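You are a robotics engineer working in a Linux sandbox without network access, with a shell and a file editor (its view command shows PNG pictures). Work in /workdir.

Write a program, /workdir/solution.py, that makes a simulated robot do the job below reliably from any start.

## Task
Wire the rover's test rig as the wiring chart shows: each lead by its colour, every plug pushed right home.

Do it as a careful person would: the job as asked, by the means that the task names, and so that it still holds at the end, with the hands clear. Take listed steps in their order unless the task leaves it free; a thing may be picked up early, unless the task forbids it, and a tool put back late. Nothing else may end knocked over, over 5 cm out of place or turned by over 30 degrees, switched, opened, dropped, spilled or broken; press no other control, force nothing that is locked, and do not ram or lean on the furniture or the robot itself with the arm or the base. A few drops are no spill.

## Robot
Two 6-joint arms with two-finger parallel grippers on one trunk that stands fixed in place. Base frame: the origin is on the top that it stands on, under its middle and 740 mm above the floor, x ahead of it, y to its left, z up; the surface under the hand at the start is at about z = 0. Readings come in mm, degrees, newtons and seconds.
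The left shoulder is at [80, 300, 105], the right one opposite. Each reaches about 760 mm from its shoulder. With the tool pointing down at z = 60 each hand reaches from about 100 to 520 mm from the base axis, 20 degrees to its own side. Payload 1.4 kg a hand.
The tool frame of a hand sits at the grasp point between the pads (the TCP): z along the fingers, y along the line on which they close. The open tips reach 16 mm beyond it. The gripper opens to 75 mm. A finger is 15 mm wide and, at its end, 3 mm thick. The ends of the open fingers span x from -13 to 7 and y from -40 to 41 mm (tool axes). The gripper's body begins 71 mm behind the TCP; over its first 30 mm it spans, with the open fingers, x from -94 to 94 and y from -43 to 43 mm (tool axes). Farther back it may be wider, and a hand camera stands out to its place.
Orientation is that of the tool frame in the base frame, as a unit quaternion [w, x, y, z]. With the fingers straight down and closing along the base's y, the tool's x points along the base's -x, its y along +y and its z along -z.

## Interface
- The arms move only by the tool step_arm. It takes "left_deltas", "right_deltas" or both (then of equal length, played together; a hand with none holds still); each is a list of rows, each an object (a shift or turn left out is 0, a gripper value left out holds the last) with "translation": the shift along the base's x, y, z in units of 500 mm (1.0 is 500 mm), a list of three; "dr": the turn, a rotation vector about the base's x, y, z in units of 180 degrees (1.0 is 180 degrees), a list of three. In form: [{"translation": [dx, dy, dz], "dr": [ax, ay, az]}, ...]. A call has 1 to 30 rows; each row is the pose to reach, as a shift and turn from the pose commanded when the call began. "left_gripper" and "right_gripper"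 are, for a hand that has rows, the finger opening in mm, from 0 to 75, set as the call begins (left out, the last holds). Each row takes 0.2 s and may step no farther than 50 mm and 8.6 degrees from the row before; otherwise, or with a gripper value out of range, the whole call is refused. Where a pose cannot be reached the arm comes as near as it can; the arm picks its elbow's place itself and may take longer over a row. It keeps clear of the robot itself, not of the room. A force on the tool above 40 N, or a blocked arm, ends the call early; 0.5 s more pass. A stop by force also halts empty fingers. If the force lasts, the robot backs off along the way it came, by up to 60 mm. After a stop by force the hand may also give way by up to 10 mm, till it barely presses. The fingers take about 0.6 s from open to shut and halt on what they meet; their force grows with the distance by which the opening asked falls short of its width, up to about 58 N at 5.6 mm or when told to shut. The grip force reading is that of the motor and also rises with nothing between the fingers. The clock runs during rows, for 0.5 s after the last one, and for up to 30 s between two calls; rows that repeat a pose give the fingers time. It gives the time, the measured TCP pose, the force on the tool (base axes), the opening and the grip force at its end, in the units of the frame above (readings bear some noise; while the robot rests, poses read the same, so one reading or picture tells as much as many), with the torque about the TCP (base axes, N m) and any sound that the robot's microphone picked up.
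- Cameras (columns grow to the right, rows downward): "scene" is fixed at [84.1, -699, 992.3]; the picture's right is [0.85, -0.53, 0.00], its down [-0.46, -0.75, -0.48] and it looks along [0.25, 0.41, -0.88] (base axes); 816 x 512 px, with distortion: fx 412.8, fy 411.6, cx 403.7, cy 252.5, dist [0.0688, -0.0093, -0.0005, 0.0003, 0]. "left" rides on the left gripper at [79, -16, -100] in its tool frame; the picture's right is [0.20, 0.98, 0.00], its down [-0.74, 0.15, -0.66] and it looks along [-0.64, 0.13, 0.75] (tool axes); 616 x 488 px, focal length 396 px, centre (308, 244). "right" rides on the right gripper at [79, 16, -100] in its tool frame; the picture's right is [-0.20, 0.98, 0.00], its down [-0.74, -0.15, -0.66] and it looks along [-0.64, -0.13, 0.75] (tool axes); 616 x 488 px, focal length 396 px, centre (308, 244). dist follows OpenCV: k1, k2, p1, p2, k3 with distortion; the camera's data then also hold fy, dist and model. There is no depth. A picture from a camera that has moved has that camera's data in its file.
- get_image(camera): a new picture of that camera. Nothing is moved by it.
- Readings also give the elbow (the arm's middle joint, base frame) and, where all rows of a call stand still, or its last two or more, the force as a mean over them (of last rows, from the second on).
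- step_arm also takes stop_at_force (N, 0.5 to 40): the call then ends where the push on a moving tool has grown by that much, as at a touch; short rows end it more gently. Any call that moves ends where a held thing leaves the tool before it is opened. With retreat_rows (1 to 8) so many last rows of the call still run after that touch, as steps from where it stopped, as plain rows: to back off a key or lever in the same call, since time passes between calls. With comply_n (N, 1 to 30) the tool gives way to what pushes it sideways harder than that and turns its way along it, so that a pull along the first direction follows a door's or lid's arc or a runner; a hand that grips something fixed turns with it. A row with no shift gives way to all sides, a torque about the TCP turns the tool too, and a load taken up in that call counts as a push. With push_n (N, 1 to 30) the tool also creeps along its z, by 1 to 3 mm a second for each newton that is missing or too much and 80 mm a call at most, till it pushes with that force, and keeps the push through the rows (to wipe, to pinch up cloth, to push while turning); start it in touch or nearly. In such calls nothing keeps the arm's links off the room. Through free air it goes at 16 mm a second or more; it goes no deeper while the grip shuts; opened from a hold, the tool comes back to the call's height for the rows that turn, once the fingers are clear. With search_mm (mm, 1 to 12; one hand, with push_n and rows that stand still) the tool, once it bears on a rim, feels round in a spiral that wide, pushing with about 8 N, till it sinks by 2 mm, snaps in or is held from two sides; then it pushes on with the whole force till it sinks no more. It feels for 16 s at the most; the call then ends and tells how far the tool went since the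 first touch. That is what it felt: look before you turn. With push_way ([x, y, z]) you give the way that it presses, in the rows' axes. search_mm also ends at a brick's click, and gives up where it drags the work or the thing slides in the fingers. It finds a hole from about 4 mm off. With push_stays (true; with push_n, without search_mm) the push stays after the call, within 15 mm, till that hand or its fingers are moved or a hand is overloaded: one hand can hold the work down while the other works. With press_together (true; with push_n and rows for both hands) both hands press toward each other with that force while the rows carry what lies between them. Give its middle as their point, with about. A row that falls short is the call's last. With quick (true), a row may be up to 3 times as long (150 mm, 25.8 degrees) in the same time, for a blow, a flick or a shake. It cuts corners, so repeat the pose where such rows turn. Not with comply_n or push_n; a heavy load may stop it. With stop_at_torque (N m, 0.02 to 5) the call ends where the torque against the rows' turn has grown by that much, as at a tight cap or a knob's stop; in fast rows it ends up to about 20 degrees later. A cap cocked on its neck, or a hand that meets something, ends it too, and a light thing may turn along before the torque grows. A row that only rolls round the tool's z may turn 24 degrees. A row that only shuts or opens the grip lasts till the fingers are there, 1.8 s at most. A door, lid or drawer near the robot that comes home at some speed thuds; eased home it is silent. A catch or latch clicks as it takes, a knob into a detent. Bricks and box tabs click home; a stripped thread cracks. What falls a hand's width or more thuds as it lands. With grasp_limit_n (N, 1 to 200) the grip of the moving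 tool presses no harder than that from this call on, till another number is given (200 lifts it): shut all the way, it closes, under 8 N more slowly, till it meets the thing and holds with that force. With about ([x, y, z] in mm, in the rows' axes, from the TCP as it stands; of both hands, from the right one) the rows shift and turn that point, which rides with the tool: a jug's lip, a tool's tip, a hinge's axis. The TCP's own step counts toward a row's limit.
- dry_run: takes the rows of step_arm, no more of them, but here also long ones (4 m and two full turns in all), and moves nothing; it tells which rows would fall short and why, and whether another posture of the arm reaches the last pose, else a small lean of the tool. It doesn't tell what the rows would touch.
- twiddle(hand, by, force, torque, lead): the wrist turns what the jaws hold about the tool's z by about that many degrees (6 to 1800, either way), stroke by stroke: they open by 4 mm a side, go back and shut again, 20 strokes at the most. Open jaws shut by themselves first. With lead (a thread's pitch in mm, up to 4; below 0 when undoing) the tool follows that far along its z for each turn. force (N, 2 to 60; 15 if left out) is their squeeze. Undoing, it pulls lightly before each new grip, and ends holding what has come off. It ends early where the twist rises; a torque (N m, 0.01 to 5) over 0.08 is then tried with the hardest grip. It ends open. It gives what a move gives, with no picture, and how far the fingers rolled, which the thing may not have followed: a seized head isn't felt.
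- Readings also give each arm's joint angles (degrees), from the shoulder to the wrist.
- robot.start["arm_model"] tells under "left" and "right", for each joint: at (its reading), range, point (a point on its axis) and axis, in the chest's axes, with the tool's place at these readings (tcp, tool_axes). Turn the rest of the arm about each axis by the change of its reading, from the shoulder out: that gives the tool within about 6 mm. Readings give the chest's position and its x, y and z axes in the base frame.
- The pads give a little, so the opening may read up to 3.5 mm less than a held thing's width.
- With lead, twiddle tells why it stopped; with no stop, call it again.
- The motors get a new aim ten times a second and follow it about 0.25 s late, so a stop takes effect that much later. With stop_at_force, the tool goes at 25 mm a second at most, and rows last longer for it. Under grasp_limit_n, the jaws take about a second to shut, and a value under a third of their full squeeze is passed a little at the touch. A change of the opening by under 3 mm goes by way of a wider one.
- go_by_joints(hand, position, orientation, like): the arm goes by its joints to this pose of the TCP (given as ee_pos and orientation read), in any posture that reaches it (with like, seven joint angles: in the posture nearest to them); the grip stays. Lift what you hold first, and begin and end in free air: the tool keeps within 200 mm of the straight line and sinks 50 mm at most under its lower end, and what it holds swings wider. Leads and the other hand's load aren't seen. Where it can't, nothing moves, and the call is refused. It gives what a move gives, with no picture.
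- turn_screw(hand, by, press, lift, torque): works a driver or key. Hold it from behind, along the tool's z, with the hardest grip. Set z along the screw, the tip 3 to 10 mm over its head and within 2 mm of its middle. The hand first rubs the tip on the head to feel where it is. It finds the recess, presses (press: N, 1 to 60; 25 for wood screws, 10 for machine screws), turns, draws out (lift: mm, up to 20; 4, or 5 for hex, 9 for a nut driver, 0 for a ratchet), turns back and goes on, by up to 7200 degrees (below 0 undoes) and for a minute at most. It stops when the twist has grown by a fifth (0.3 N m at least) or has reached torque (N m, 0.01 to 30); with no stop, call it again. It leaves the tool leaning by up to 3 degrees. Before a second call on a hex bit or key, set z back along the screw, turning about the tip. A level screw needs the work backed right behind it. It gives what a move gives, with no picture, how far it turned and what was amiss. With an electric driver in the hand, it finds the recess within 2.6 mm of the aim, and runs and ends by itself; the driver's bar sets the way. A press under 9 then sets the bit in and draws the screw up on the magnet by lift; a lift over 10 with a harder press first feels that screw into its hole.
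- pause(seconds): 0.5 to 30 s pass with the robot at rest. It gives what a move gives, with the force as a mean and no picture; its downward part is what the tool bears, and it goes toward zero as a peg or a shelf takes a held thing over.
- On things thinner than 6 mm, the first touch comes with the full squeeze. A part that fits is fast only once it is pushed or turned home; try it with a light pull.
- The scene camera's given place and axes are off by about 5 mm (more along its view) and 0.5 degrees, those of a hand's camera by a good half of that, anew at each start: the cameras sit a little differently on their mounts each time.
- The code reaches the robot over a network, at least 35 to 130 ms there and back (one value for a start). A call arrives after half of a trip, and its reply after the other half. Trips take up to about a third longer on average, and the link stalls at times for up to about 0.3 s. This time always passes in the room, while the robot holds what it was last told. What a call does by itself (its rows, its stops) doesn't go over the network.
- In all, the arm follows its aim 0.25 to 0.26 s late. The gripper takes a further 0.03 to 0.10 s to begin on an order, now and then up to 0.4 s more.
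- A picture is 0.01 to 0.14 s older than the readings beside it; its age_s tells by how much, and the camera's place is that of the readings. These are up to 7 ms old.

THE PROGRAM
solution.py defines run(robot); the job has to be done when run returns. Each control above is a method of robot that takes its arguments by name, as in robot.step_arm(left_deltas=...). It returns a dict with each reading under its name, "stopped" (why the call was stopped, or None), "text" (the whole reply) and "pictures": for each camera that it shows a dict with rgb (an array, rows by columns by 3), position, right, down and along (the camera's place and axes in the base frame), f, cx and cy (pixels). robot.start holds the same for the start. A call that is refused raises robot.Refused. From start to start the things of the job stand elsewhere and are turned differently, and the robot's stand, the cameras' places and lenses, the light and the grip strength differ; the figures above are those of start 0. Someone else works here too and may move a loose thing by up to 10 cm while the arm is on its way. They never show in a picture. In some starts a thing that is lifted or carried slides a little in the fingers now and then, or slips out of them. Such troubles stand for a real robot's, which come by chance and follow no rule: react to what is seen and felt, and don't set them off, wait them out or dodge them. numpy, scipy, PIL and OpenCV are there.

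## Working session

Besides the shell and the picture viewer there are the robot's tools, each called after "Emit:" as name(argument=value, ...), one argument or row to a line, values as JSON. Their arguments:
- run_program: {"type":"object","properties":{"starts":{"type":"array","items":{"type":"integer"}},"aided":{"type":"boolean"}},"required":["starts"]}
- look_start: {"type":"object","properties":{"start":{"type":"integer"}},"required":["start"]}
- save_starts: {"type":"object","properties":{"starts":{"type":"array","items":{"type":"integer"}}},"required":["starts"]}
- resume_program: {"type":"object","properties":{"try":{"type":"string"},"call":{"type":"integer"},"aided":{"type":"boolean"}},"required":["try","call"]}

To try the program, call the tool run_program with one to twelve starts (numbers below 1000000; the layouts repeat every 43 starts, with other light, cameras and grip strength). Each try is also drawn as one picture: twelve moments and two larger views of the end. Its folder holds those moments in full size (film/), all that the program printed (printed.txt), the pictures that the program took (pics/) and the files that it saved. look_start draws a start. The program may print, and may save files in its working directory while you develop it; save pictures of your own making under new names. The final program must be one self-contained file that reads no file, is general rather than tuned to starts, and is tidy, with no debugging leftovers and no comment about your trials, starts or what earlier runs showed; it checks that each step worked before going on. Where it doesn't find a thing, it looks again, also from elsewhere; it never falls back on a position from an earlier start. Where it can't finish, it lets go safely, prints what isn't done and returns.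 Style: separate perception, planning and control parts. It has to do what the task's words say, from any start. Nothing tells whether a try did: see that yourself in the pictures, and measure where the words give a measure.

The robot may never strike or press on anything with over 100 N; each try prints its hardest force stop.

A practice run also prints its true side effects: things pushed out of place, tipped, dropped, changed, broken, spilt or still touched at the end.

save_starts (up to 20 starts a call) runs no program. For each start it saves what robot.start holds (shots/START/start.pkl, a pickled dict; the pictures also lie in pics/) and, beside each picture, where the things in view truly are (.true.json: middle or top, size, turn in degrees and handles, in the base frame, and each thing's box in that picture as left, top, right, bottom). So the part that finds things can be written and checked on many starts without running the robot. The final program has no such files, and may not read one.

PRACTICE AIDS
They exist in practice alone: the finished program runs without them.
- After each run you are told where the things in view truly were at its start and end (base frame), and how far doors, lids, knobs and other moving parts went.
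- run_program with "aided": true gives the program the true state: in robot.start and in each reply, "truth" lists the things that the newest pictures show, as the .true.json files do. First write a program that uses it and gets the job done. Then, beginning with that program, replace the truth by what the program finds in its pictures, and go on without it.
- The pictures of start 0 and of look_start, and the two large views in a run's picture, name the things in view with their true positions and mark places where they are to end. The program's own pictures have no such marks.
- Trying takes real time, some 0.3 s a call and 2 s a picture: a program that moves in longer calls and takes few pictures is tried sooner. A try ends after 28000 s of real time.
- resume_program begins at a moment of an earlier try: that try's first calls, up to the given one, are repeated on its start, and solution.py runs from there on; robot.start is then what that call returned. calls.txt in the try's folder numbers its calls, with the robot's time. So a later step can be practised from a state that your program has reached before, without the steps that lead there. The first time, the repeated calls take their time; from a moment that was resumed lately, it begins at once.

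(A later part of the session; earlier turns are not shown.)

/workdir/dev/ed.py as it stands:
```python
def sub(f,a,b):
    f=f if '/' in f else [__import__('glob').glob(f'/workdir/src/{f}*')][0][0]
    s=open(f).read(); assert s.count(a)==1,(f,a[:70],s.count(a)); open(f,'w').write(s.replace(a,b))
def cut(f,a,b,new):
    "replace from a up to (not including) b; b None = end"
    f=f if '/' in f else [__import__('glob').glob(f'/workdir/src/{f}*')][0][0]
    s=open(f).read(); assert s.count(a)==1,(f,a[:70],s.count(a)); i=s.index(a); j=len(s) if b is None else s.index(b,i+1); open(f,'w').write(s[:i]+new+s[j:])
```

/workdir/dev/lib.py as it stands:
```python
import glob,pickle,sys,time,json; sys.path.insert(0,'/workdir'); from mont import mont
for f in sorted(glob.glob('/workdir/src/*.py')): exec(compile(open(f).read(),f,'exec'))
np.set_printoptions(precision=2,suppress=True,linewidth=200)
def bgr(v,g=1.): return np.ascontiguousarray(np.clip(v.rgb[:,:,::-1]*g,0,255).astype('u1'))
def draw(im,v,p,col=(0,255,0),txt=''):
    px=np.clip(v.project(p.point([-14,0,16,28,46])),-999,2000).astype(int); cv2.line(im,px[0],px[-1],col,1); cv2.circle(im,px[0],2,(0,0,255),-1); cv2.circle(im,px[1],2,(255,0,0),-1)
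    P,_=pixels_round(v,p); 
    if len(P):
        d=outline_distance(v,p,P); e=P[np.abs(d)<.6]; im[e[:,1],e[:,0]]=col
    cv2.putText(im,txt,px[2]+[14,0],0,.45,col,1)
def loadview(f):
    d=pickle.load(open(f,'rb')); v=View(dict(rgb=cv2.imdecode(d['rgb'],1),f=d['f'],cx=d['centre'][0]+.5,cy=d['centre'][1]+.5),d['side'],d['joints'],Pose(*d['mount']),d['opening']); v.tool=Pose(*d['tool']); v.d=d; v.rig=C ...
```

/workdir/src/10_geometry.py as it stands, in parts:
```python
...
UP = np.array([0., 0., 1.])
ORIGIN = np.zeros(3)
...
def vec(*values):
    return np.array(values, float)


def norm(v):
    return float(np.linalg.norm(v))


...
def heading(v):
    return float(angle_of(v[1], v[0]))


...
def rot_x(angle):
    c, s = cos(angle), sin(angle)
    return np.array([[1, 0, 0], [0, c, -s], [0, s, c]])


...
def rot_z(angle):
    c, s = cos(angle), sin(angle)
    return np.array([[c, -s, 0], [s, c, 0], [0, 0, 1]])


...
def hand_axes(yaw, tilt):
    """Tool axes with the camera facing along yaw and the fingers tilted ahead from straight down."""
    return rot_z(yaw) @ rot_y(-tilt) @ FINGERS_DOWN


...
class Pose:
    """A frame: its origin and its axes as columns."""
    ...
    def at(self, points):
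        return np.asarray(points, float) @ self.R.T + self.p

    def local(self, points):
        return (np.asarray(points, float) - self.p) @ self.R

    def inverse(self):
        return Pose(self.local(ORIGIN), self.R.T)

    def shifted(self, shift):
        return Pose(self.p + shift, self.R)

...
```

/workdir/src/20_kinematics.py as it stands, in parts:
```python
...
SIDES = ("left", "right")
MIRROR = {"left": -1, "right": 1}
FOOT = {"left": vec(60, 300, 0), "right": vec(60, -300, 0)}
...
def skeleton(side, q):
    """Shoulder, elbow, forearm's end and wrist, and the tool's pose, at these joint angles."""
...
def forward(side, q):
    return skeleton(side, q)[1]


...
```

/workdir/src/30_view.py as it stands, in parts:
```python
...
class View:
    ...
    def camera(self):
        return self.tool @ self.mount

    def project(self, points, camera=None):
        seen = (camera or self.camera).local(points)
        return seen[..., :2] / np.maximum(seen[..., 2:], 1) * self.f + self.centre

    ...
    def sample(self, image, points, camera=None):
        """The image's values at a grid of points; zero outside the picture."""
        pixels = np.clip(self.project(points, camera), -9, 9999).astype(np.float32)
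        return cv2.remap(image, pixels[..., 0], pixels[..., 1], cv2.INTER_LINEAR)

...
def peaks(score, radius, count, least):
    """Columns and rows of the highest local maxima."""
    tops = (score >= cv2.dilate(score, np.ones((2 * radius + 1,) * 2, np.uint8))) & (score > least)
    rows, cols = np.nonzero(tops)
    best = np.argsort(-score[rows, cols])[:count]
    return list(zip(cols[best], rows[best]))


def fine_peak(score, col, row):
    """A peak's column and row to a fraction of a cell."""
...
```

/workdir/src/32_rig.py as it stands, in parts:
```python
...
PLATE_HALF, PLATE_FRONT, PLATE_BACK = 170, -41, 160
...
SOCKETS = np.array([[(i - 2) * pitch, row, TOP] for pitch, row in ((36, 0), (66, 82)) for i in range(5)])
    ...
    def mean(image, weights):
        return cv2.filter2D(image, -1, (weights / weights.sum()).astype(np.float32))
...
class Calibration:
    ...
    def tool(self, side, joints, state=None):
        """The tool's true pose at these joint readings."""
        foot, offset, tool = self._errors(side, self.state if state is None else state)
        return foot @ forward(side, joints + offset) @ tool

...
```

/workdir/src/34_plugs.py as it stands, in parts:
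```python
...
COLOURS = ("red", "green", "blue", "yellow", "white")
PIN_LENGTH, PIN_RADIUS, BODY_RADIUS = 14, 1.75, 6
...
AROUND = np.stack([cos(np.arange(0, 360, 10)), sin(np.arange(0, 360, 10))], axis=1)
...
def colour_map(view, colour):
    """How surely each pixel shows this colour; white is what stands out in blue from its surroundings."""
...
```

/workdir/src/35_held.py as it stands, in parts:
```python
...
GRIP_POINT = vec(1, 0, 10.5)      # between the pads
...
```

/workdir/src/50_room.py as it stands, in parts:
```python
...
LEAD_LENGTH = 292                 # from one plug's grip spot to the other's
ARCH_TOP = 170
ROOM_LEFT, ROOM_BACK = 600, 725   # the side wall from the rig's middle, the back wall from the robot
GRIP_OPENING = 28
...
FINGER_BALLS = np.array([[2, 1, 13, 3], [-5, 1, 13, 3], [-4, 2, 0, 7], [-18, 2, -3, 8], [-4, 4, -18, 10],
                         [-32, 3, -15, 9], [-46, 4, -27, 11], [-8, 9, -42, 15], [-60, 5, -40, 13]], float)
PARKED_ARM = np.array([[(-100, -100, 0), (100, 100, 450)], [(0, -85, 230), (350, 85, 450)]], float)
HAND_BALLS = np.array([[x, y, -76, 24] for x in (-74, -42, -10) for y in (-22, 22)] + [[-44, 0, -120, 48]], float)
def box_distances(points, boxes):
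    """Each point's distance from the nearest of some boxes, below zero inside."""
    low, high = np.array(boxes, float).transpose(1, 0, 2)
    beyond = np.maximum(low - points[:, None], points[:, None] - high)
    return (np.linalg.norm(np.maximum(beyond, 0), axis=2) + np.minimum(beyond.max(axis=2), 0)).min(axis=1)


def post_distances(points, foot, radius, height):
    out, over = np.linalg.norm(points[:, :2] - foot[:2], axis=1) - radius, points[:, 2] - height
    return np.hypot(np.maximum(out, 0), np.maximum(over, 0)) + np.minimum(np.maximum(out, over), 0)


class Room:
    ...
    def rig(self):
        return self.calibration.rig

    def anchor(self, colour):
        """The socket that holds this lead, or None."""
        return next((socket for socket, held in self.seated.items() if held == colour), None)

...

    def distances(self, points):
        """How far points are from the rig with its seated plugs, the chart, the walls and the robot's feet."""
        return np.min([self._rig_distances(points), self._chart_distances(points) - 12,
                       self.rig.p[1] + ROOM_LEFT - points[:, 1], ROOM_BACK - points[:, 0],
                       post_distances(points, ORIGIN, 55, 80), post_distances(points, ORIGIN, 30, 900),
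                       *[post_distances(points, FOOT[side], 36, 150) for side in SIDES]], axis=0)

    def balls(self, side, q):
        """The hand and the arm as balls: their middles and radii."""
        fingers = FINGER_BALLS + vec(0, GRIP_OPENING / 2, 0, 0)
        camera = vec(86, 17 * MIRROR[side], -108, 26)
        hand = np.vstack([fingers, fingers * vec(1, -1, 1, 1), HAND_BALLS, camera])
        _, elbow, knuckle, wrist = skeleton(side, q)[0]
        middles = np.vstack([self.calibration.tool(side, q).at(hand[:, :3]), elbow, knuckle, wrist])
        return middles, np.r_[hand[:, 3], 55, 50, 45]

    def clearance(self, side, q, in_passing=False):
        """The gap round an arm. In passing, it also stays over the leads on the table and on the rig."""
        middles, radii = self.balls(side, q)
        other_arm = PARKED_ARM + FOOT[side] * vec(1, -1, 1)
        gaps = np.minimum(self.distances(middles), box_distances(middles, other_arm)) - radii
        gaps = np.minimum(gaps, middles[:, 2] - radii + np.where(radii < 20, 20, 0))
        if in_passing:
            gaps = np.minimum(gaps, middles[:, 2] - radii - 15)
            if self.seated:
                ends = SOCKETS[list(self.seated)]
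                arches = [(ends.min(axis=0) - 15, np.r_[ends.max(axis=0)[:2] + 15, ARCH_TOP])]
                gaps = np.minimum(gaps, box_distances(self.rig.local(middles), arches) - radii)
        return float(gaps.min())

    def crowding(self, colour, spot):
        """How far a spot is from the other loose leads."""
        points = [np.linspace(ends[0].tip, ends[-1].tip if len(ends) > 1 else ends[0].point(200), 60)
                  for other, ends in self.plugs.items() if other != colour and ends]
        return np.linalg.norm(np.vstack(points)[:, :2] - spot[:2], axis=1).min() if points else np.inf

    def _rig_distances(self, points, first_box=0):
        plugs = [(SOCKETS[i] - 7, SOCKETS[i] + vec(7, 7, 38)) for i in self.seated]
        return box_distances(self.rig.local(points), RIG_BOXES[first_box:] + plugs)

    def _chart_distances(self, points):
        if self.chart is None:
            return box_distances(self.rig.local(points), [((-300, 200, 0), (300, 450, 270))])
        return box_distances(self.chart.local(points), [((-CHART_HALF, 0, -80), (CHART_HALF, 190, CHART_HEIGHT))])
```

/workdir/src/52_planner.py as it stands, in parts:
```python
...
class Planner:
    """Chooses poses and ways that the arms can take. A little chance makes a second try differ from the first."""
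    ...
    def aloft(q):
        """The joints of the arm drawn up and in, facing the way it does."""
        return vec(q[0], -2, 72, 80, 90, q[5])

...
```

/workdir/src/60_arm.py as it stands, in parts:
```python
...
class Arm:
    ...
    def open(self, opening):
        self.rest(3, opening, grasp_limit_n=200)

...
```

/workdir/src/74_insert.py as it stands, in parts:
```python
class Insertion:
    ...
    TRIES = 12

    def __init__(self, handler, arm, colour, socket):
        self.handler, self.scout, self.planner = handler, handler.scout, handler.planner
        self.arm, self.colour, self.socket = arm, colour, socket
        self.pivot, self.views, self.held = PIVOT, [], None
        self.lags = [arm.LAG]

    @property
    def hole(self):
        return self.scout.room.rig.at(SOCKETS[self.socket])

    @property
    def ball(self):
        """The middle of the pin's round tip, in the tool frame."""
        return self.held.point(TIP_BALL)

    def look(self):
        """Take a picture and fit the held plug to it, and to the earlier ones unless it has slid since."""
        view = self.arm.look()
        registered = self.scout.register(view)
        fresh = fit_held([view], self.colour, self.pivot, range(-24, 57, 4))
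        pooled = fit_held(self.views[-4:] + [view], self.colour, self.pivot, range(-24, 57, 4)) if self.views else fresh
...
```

View /workdir/v/m.png

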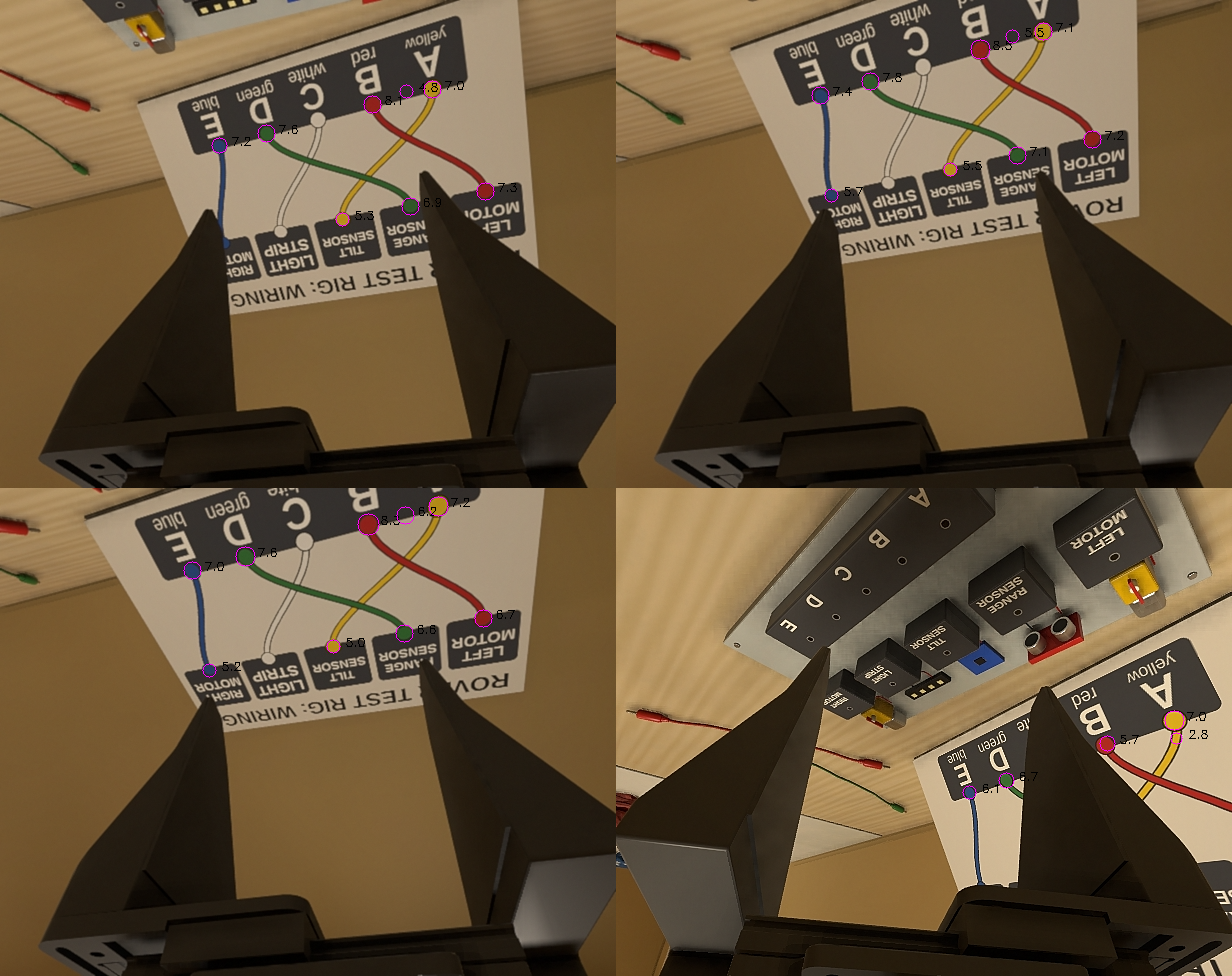

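```bash
cd /workdir && cat dev/b1.py dev/b2.py dev/f5.py | head -60; python3 - <<'E'
import json,numpy as np
for s in range(43):
    T=[t for c in('scene','left','right') for t in json.load(open(f'shots/{s}/pics/000_{c}.true.json'))['things']]; N={t['name']:t for t in T}
    r=N.get('test rig'); c=N.get('wiring chart')
    print(s, r and (r['centre'][:2],r['yaw']), c and (c['centre'][:2],c['yaw']), end=' | ')
E
```

```text
exec(open('/workdir/dev/lib.py').read())
import re,collections
L=pickle.load(open('runs/039_start12/log.pkl','rb')); cal=Calibration(); cal.guess_rig(Pose(vec(2000,0,0),rot_z(-90))); room=Room(cal)
D=[]
for side,q,t in L:
    m=re.search(r'row 3: ([^;]*); short by ([\d.]+) mm',t)
    D.append((side,q,'ok' if 'every row' in t else m.group(1) if m else 'early',float(m.group(2)) if m else 0))
print(collections.Counter((d[0],d[2]) for d in D))
pickle.dump(D,open('dev/body.pkl','wb'))
im=np.full((700,1400,3),255,'u1')
for side,q,k,s in D:
    if k=='early': continue
    mid,rad=room.balls(side,q); T=forward(side,q); cam=mid[-4]; m=MIRROR[side]; c=room.clearance(side,q)
    col=(0,160,0) if k=='ok' else (0,0,255) if 'body' in k else (255,0,0)
    f=FOOT[side]
    if q[0]<45: cv2.circle(im,(int(norm((cam-f)[:2])*2),int(650-cam[2]*1.6)),3,col,-1 if c>2 else 1)
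    else: cv2.circle(im,(int(1000+T.p[1]*m),int(560-T.p[0])),3,col,-1 if c>2 else 1)
for x in range(0,300,50): cv2.line(im,(x*2,0),(x*2,700),(200,200,200)); cv2.line(im,(0,int(650-x*1.6)),(600,int(650-x*1.6)),(200,200,200))
cv2.circle(im,(1000,560),30,(0,0,0)); cv2.circle(im,(700,500),30,(0,0,0)); cv2.circle(im,(1300,500),30,(0,0,0))
cv2.imwrite('v/m.png',im)
exec(open('/workdir/dev/lib.py').read())
D=[d for d in pickle.load(open('dev/body.pkl','rb')) if d[2]=='ok' or 'body' in d[2]]; bad=np.array([d[2]!='ok' for d in D]); sh=np.array([d[3] for d in D])
SK=[skeleton(d[0],d[1]) for d in D]; F=np.array([FOOT[d[0]] for d in D]); M=np.array([MIRROR[d[0]] for d in D])
P=np.array([s[1].p for s in SK]); R=np.array([s[1].R for s in SK]); J=np.array([s[0] for s in SK])
def post(p,f,r,h):
    out=np.linalg.norm(p[...,:2]-f[...,:2],axis=-1)-r; ov=p[...,2]-h; return np.hypot(np.maximum(out,0),np.maximum(ov,0))+np.minimum(np.maximum(out,ov),0)
names='footr footh trunkr trunkh postr camx camy camz camr bx bz br wr kr fr ur'.split()
x0=vec(36,150,55,80,30,86,17,-108,26,30,-76,24,45,50,35,25)
def clear(x,parts=False):
    d=dict(zip(names,x)); fb=FINGER_BALLS+vec(0,37,0,0)
    hb=np.vstack([fb,fb*vec(1,-1,1,1),HAND_BALLS,[d['bx'],0,d['bz'],d['br']]]); mid=np.einsum('nij,bj->nbi',R,hb[:,:3])+P[:,None]
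    cam=np.einsum('nij,nj->ni',R,np.c_[np.full(len(M),d['camx']),d['camy']*M,np.full(len(M),d['camz'])])+P
    fore=[J[:,1]+(J[:,2]-J[:,1])*t for t in (.2,.4,.6,.8)]
    pts=np.concatenate([mid,np.stack([cam,J[:,3],J[:,2],*fore],1)],1); rad=np.r_[hb[:,3],d['camr'],d['wr'],d['kr'],[d['fr']]*4]
    a=post(pts,F[:,None],d['footr'],d['footh'])-rad; b=post(pts,ORIGIN,d['trunkr'],d['trunkh'])-rad; c=post(pts,ORIGIN,d['postr'],900)-rad
    u=J[:,1]-J[:,0]; t=np.clip(np.einsum('nbi,ni->nb',pts-J[:,:1],u)/264**2,0,1); e=(np.linalg.norm(pts-J[:,:1]-t[...,None]*u[:,None],axis=2)-d['ur']-rad)[:,:-5]
    A=np.stack([a.min(1),b.min(1),c.min(1),e.min(1)]); return A if parts else A.min(0)
def loss(x):
    c=clear(x); return (np.where(bad,3*np.logaddexp(0,c/3),np.logaddexp(0,-c/3))).sum()+((x-x0)**2).sum()/300
near=np.array([d[1][0]<62 for d in D])
for fr_,fh,ur in ((36,150,25),(55,140,25),(62,130,30),(66,125,35),(70,125,35),(70,125,0),(62,150,0),(75,130,0)):
    x=x0.copy(); x[[0,1,15]]=fr_,fh,ur; x[9]=0; x[2]=62; x[4]=25; c=clear(x); print(fr_,fh,ur,'near: missed',(near&bad&(c>2)).sum(),'false',(near&~bad&(c<2)).sum(),'of',(near&bad).sum(),' far: missed',(~near&bad&(c>2)).sum(),'false',(~near&~bad&(c<2)).sum())
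def run(robot):
    link=Link(robot); cal=Calibration(); arms={s:Arm(link,s,cal) for s in SIDES}; room=Room(cal); cal.guess_rig(Pose(vec(290,0,0),rot_z(-90))); P=Planner(room); S=Scout(arms,room,P)
    for a in arms.values(): S.park(a)
    rng=np.random.default_rng(0); log=[]
    for side,N in (('right',900),('left',300)):
      A=arms[side]; n=0
      while n<N:
        m=MIRROR[side]; kind=rng.random()
        if kind<.6: az=rng.uniform(-70,110); r=rng.uniform(60,260)
        else: az=rng.uniform(40,115); r=rng.uniform(180,560)
        p=FOOT[side]+level(m*az)*r+UP*rng.uniform(10,220); pose=Pose(p,hand_axes(m*az+rng.uniform(-110,110)*(rng.random()<.7),rng.uniform(-25,55))); q=inverse(side,pose)
        if q is None or min((q-JOINT_MIN).min(),(JOINT_MAX-q).min())<3: continue
        mid=A.command.copy(); mid[0]=np.clip(q[0],-60,60); mid[5]=q[5]
        r=robot.dry_run(**{side+'_deltas':A._deltas([mid,(mid+q)/2,q])}); n+=1
        log.append((side,q,r['text']))
    pickle.dump(log,open('log.pkl','wb')); print(set(l[2][:330] for l in log[:8]))
0 ([316.0, -171.0], -71.0) None | 1 None None | 2 ([328.0, -199.0], -100.0) None | 3 ([316.0, -122.0], -99.0) None | 4 ([312.0, -210.0], -78.0) None | 5 ([360.0, -236.0], -84.0) None | 6 None None | 7 ([308.0, -226.0], -79.0) None | 8 ([301.0, 211.0], -78.0) None | 9 ([331.0, -187.0], -110.0) ([604.0, -183.0], -89.0) | 10 ([321.0, -187.0], -88.0) ([573.0, -173.0], -99.0) | 11 ([304.0, -181.0], -80.0) ([576.0, -235.0], -83.0) | 12 ([339.0, -196.0], -96.0) None | 13 ([337.0, -192.0], -76.0) ([605.0, -244.0], -91.0) | 14 ([316.0, -199.0], -95.0) None | 15 None None | 16 ([325.0, -205.0], -102.0) ([624.0, -223.0], -90.0) | 17 None None | 18 ([347.0, -192.0], -89.0) ([610.0, -181.0], -93.0) | 19 ([315.0, -175.0], -107.0) None | 20 ([372.0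, -185.0], -88.0) None | 21 ([262.0, -135.0], -74.0) ([542.0, -194.0], -83.0) | 22 ([369.0, -174.0], -93.0) None | 23 ([366.0, -206.0], -89.0) ([605.0, -189.0], -93.0) | 24 ([340.0, -196.0], -85.0) None | 25 ([321.0, -230.0], -83.0) ([580.0, -194.0], -93.0) | 26 None None | 27 ([364.0, -171.0], -82.0) ([613.0, -233.0], -88.0) | 28 ([327.0, 216.0], -101.0) None | 29 None None | 30 ([344.0, -224.0], -93.0) ([611.0, -241.0], -88.0) | 31 ([325.0, -179.0], -92.0) None | 32 ([324.0, -191.0], -84.0) None | 33 ([314.0, -200.0], -88.0) None | 34 ([293.0, -171.0], -90.0) None | 35 ([341.0, -183.0], -105.0) None | 36 None ([542.0, -199.0], -86.0) | 37 ([298.0, -178.0], -65.0) None | 38 None ([489.0, -163.0], -89.0) | 39 ([355.0, -195.0], -79.0) ([596.0, -218.0], -90.0) | 40 ([336.0, -221.0], -85.0) None | 41 ([332.0, -181.0], -85.0) None | 42 ([318.0, -239.0], -80.0) None | 
```

```bash
cd /workdir && cat > src/36_chart.py <<'E'
# ======================================================================================
# Perception: the chart
# ======================================================================================
# The chart's frame lies under the middle of its front edge: x along the edge, z up the leaning card.

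CHART_HALF, CHART_HEIGHT, CHART_LEAN = 210, 297, 26
CHART_DOTS = np.array([[(i - 2) * pitch, 0, up] for pitch, up in ((62, 78), (80, 195)) for i in range(5)], float)
DOT_RADIUS = 6.5


def chart_pose(x, y, yaw):
    return Pose(vec(x, y, 0), rot_z(yaw) @ rot_x(-CHART_LEAN))


def find_chart(view, guess):
    """The chart's pose near a guess, at which the most of its coloured dots are seen."""
    blobs = [(colour_map(view, colour) > 0.5).astype(np.uint8) for colour in COLOURS if colour != "white"]
    thickness = np.max([cv2.distanceTransform(blob, cv2.DIST_L2, 5) for blob in blobs], axis=0)
    dotted = np.minimum(thickness * norm(guess.at(CHART_DOTS[2]) - view.camera.p) / view.f, DOT_RADIUS)
    best = vec(*guess.p[:2], heading(guess.R[:, 0]), 0)
    for steps, counts in (((7, 4, 3, 4), (13, 28, 7, 2)), ((2, 1, 0.7, 1), (5, 4, 4, 4))):
        xs, ys, yaws, rises = [middle + step * np.arange(-count, count + 1)
                               for middle, step, count in zip(best, steps, counts)]
        shifts = np.array(list(product(xs, ys, rises)))
        scores = np.array([view.sample(dotted, chart_pose(0, 0, yaw).at(CHART_DOTS) + shifts[:, None]).sum(axis=1)
                           for yaw in yaws])
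        turn, shift = np.unravel_index(np.argmax(scores), scores.shape)
        best = vec(*shifts[shift, :2], yaws[turn], shifts[shift, 2])
    return chart_pose(*best[:3]).shifted(UP * best[3])


def read_chart(view, chart):
    """For each colour, the hub's socket and the device's socket that the chart joins; None if it is unclear."""
    patches = chart.at(CHART_DOTS[:, None] + 3 * np.c_[AROUND[:, 0], 0 * AROUND[:, 0], AROUND[:, 1]])
    if view.sample(view.clear, patches).min() < 0.5:
        return None
    shares = np.array([view.sample(colour_map(view, colour), patches).mean(axis=1) for colour in COLOURS[:4]])
    card = np.median(view.sample(view.grey, chart.at((CHART_DOTS[:5] + CHART_DOTS[5:])[:, None] / 2 + vec(9, 0, 0))))
    white = (shares.max(axis=0) < 0.3) & (view.sample(view.grey, patches).mean(axis=1) > 0.7 * card)
    ends = [np.nonzero(dots)[0] for dots in (*(shares > 0.6), white)]
    if all(len(pair) == 2 and pair[0] < 5 <= pair[1] for pair in ends) and len(set(np.ravel(ends))) == len(SOCKETS):
        return {colour: tuple(map(int, pair)) for colour, pair in zip(COLOURS, ends)}
    return None


E
cat > dev/c2.py <<'E'
exec(open('/workdir/dev/lib.py').read())
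V=[loadview(f'/workdir/runs/{r}_start12/views/{n:04d}.pkl') for r,n in (('033',21),('033',23),('035',21),('035',23),('035',26),('035',28),('033',49))]
WIRING=dict(blue=(4,9),yellow=(0,7),red=(1,5),green=(3,6)); obs=[]
for k,v in enumerate(V):
    c=v.rig.at(vec(0,60,0)); t=time.time(); ch=find_chart(v,chart_pose(c[0]+190,c[1],-90)); print(ch.p,heading(ch.R[:,0]),read_chart(v,ch),time.time()-t)
    for col,ss in WIRING.items():
        blob=(colour_map(v,col)>.5).astype('u1'); th=cv2.GaussianBlur(cv2.distanceTransform(blob,cv2.DIST_L2,5),(0,0),1)
        for s in ss:
            e=v.project(ch.at(CHART_DOTS[s]))
            for pc,pr in peaks(th,8,6,3):
                if norm(vec(pc,pr)-e)<7: obs.append((k,s,fine_peak(th,pc,pr)))
def res(x):
    P=Pose(vec(x[0],x[1],0),rot_z(x[2])@rot_x(-x[3])); D=np.array([[(i-2)*p,0,u] for p,u in((x[4],x[5]),(x[6],x[7])) for i in range(5)])
    return np.r_[np.concatenate([V[k].project(P.at(D[s])+np.r_[0,x[8+2*k:10+2*k]])-px for k,s,px in obs]),x[8:]/2]
f=least_squares(res,np.r_[502,-229,-88,26,62,78,80,195,np.zeros(14)],loss='soft_l1'); print(len(obs),f.x,np.median(abs(f.fun)))
E
python3 dev/c2.py
```

```text
[ 508.03 -239.91    0.  ] -87.0 None 0.43149542808532715
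[ 506.03 -238.91    0.  ] -86.3 {'red': (1, 5), 'green': (3, 6), 'blue': (4, 9), 'yellow': (0, 7), 'white': (2, 8)} 0.3541440963745117
[ 501.9  -237.11    0.  ] -87.7 {'red': (1, 5), 'green': (3, 6), 'blue': (4, 9), 'yellow': (0, 7), 'white': (2, 8)} 0.343120813369751
[ 503.9  -236.11   -2.  ] -88.4 {'red': (1, 5), 'green': (3, 6), 'blue': (4, 9), 'yellow': (0, 7), 'white': (2, 8)} 0.3282012939453125
[ 565.9  -272.11   -4.  ] -81.7 None 0.3060736656188965
[ 499.16 -228.      1.  ] -88.4 None 0.2958972454071045
[ 507.28 -235.29   -3.  ] -87.0 None 0.3199119567871094
37 [ 495.37 -235.8   -89.02   29.59   61.3    82.01   80.46  201.01   -1.53    0.8    -0.8     0.41    0.07   -0.33    0.26   -0.67  -14.04   13.26    5.63   -1.91    3.43   -0.85] 0.2791150898050745
```

```bash
cd /workdir && python3 - <<'E'
exec(open('dev/ed.py').read())
sub('36','210, 297, 26','210, 305, 30'); sub('36','((62, 78), (80, 195))','((61.3, 82), (80.5, 201))')
cut('50','    def distances(self, points):','    def crowding(','''    def distances(self, points):
        """How far points are from the rig with its seated plugs, the chart, the walls and the robot's feet."""
        return np.min([self._rig_distances(points), self._chart_distances(points) - 12,
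                       self.rig.p[1] + ROOM_LEFT - points[:, 1], ROOM_BACK - points[:, 0],
                       post_distances(points, ORIGIN, 62, 80), post_distances(points, ORIGIN, 30, 900),
                       *[post_distances(points, FOOT[side], 66, 125) for side in SIDES]], axis=0)

    def gaps(self, side, q, towing=False):
        """The gap round an arm, and how far it is over the leads on the table and on the rig."""
        fingers = FINGER_BALLS + vec(0, BODY_RADIUS if towing else GRIP_OPENING / 2, 0, 0)
        hand = np.vstack([fingers, fingers * vec(1, -1, 1, 1), HAND_BALLS, vec(86, 17 * MIRROR[side], -108, 26)])
        (shoulder, elbow, knuckle, wrist), tool = skeleton(side, q)
        true_tool = self.calibration.tool(side, q)
        middles = np.vstack([true_tool.at(hand[:, :3]), elbow, (elbow + knuckle) / 2, knuckle, wrist])
        radii = np.r_[hand[:, 3], 55, 35, 50, 45]
        other_arm = PARKED_ARM + FOOT[side] * vec(1, -1, 1)
        over_table = middles[:, 2] - radii
        gap = min((np.minimum(self.distances(middles), box_distances(middles, other_arm)) - radii).min(),
                  (line_distances(tool.at(hand[:, :3]), shoulder, elbow) - hand[:, 3]).min() - 35,
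                  (over_table + np.where(radii < 20, 20, 0)).min())
        headroom = over_table.min() - 15
        if towing:
            plug = true_tool.at(GRIP_POINT[None])
            headroom = min(headroom, min(self.distances(plug)[0], plug[0, 2] - 5) - 34)
        if self.seated:
            ends = SOCKETS[list(self.seated)]
            arches = [(ends.min(axis=0) - 15, np.r_[ends.max(axis=0)[:2] + 15, TOWING_TOP if towing else ARCH_TOP])]
            headroom = min(headroom, (box_distances(self.rig.local(middles), arches) - radii).min())
        return float(gap), float(headroom)

''')
sub('50','ARCH_TOP = 170\n','ARCH_TOP, TOWING_TOP = 170, 105   # over seated leads, an empty hand and one that tows stay this high\n')
sub('50','def post_distances(','''def line_distances(points, start, end):
    shares = np.clip((points - start) @ (end - start) / norm(end - start) ** 2, 0, 1)
    return np.linalg.norm(points - start - np.outer(shares, end - start), axis=1)


def post_distances(''')
sub('50','''            return box_distances(self.rig.local(points), [((-300, 200, 0), (300, 450, 270))])
        return box_distances(self.chart.local(points), [((-CHART_HALF, 0, -80), (CHART_HALF, 190, CHART_HEIGHT))])''',
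'''            return box_distances(self.likely_chart.local(points), [((-300, -25, -99), (300, 200, CHART_HEIGHT))])
        return box_distances(self.chart.local(points), [((-CHART_HALF, 0, -99), (CHART_HALF, 170, CHART_HEIGHT))])''')
sub('50','    def anchor(self, colour):','''    @property
    def likely_chart(self):
        """The chart stands behind the rig and faces the robot."""
        x, y, _ = self.rig.at(vec(0, (PLATE_FRONT + PLATE_BACK) / 2, 0))
        return chart_pose(x + 185, y, -90)

    def anchor(self, colour):''')
E
python3 dev/c2.py; cat > dev/k1.py <<'E'
exec(open('/workdir/dev/lib.py').read())
for r in (300,380,450,520):
  for z,t in ((280,45),(330,55),(400,65),(480,75),(500,80),(520,90)):
    q=inverse('right',Pose(FOOT['right']+vec(r,0,z),hand_axes(0,t))); print(r,z,t,None if q is None else q.round(0),end=' | ')
  print()
print(forward('right',Planner.aloft(np.zeros(6))))
E
python3 dev/k1.py
```

```text
[ 496.03 -239.91    1.  ] -87.2 None 0.4373013973236084
[ 494.03 -238.91    1.  ] -87.0 {'red': (1, 5), 'green': (3, 6), 'blue': (4, 9), 'yellow': (0, 7), 'white': (2, 8)} 0.3779480457305908
[ 490.9  -236.11    1.  ] -88.6 {'red': (1, 5), 'green': (3, 6), 'blue': (4, 9), 'yellow': (0, 7), 'white': (2, 8)} 0.377993106842041
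[ 495.9  -235.11    0.  ] -89.30000000000001 {'red': (1, 5), 'green': (3, 6), 'blue': (4, 9), 'yellow': (0, 7), 'white': (2, 8)} 0.30069684982299805
[ 552.9  -270.11   -3.  ] -81.2 None 0.37068676948547363
[ 489.16 -226.      2.  ] -88.4 None 0.37401580810546875
[ 496.28 -232.29   -1.  ] -89.1 None 0.3493638038635254
37 [ 495.37 -235.8   -89.02   29.59   61.3    82.01   80.46  201.01   -1.53    0.8    -0.8     0.41    0.07   -0.33    0.26   -0.67  -14.04   13.26    5.63   -1.91    3.43   -0.85] 0.2791150898050745
300 280 45 [  0. -17.  92.  61.  90.  -0.] | 300 330 55 [  0. -21.  87.  58.  90.  -0.] | 300 400 65 [  0. -19.  75.  59.  90.  -0.] | 300 480 75 [  0. -13.  55.  63.  90.  -0.] | 300 500 80 [  0. -14.  55.  59.  90.  -0.] | 300 520 90 [  0. -21.  67.  44.  90.  -0.] | 
380 280 45 [ 0. -1. 78. 58. 90. -0.] | 380 330 55 [ 0. -5. 76. 54. 90. -0.] | 380 400 65 [ 0. -5. 65. 55. 90. -0.] | 380 480 75 [ 0.  2. 43. 60. 90. -0.] | 380 500 80 [ 0.  0. 45. 55. 90. -0.] | 380 520 90 [ 0. -8. 60. 38. 90. -0.] | 
450 280 45 [ 0. 15. 60. 60. 90. -0.] | 450 330 55 [ 0. 10. 60. 55. 90. -0.] | 450 400 65 [ 0. 11. 48. 56. 90. -0.] | 450 480 75 None | 450 500 80 None | 450 520 90 [ 0.  7. 45. 38. 90. -0.] | 
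520 280 45 None | 520 330 55 None | 520 400 65 None | 520 480 75 None | 520 500 80 None | 520 520 90 None | 
Pose(p=array([ 362.53, -300.  ,  278.91]), R=array([[-0.87,  0.  ,  0.5 ],
       [ 0.  ,  1.  ,  0.  ],
       [-0.5 ,  0.  , -0.87]]))
```

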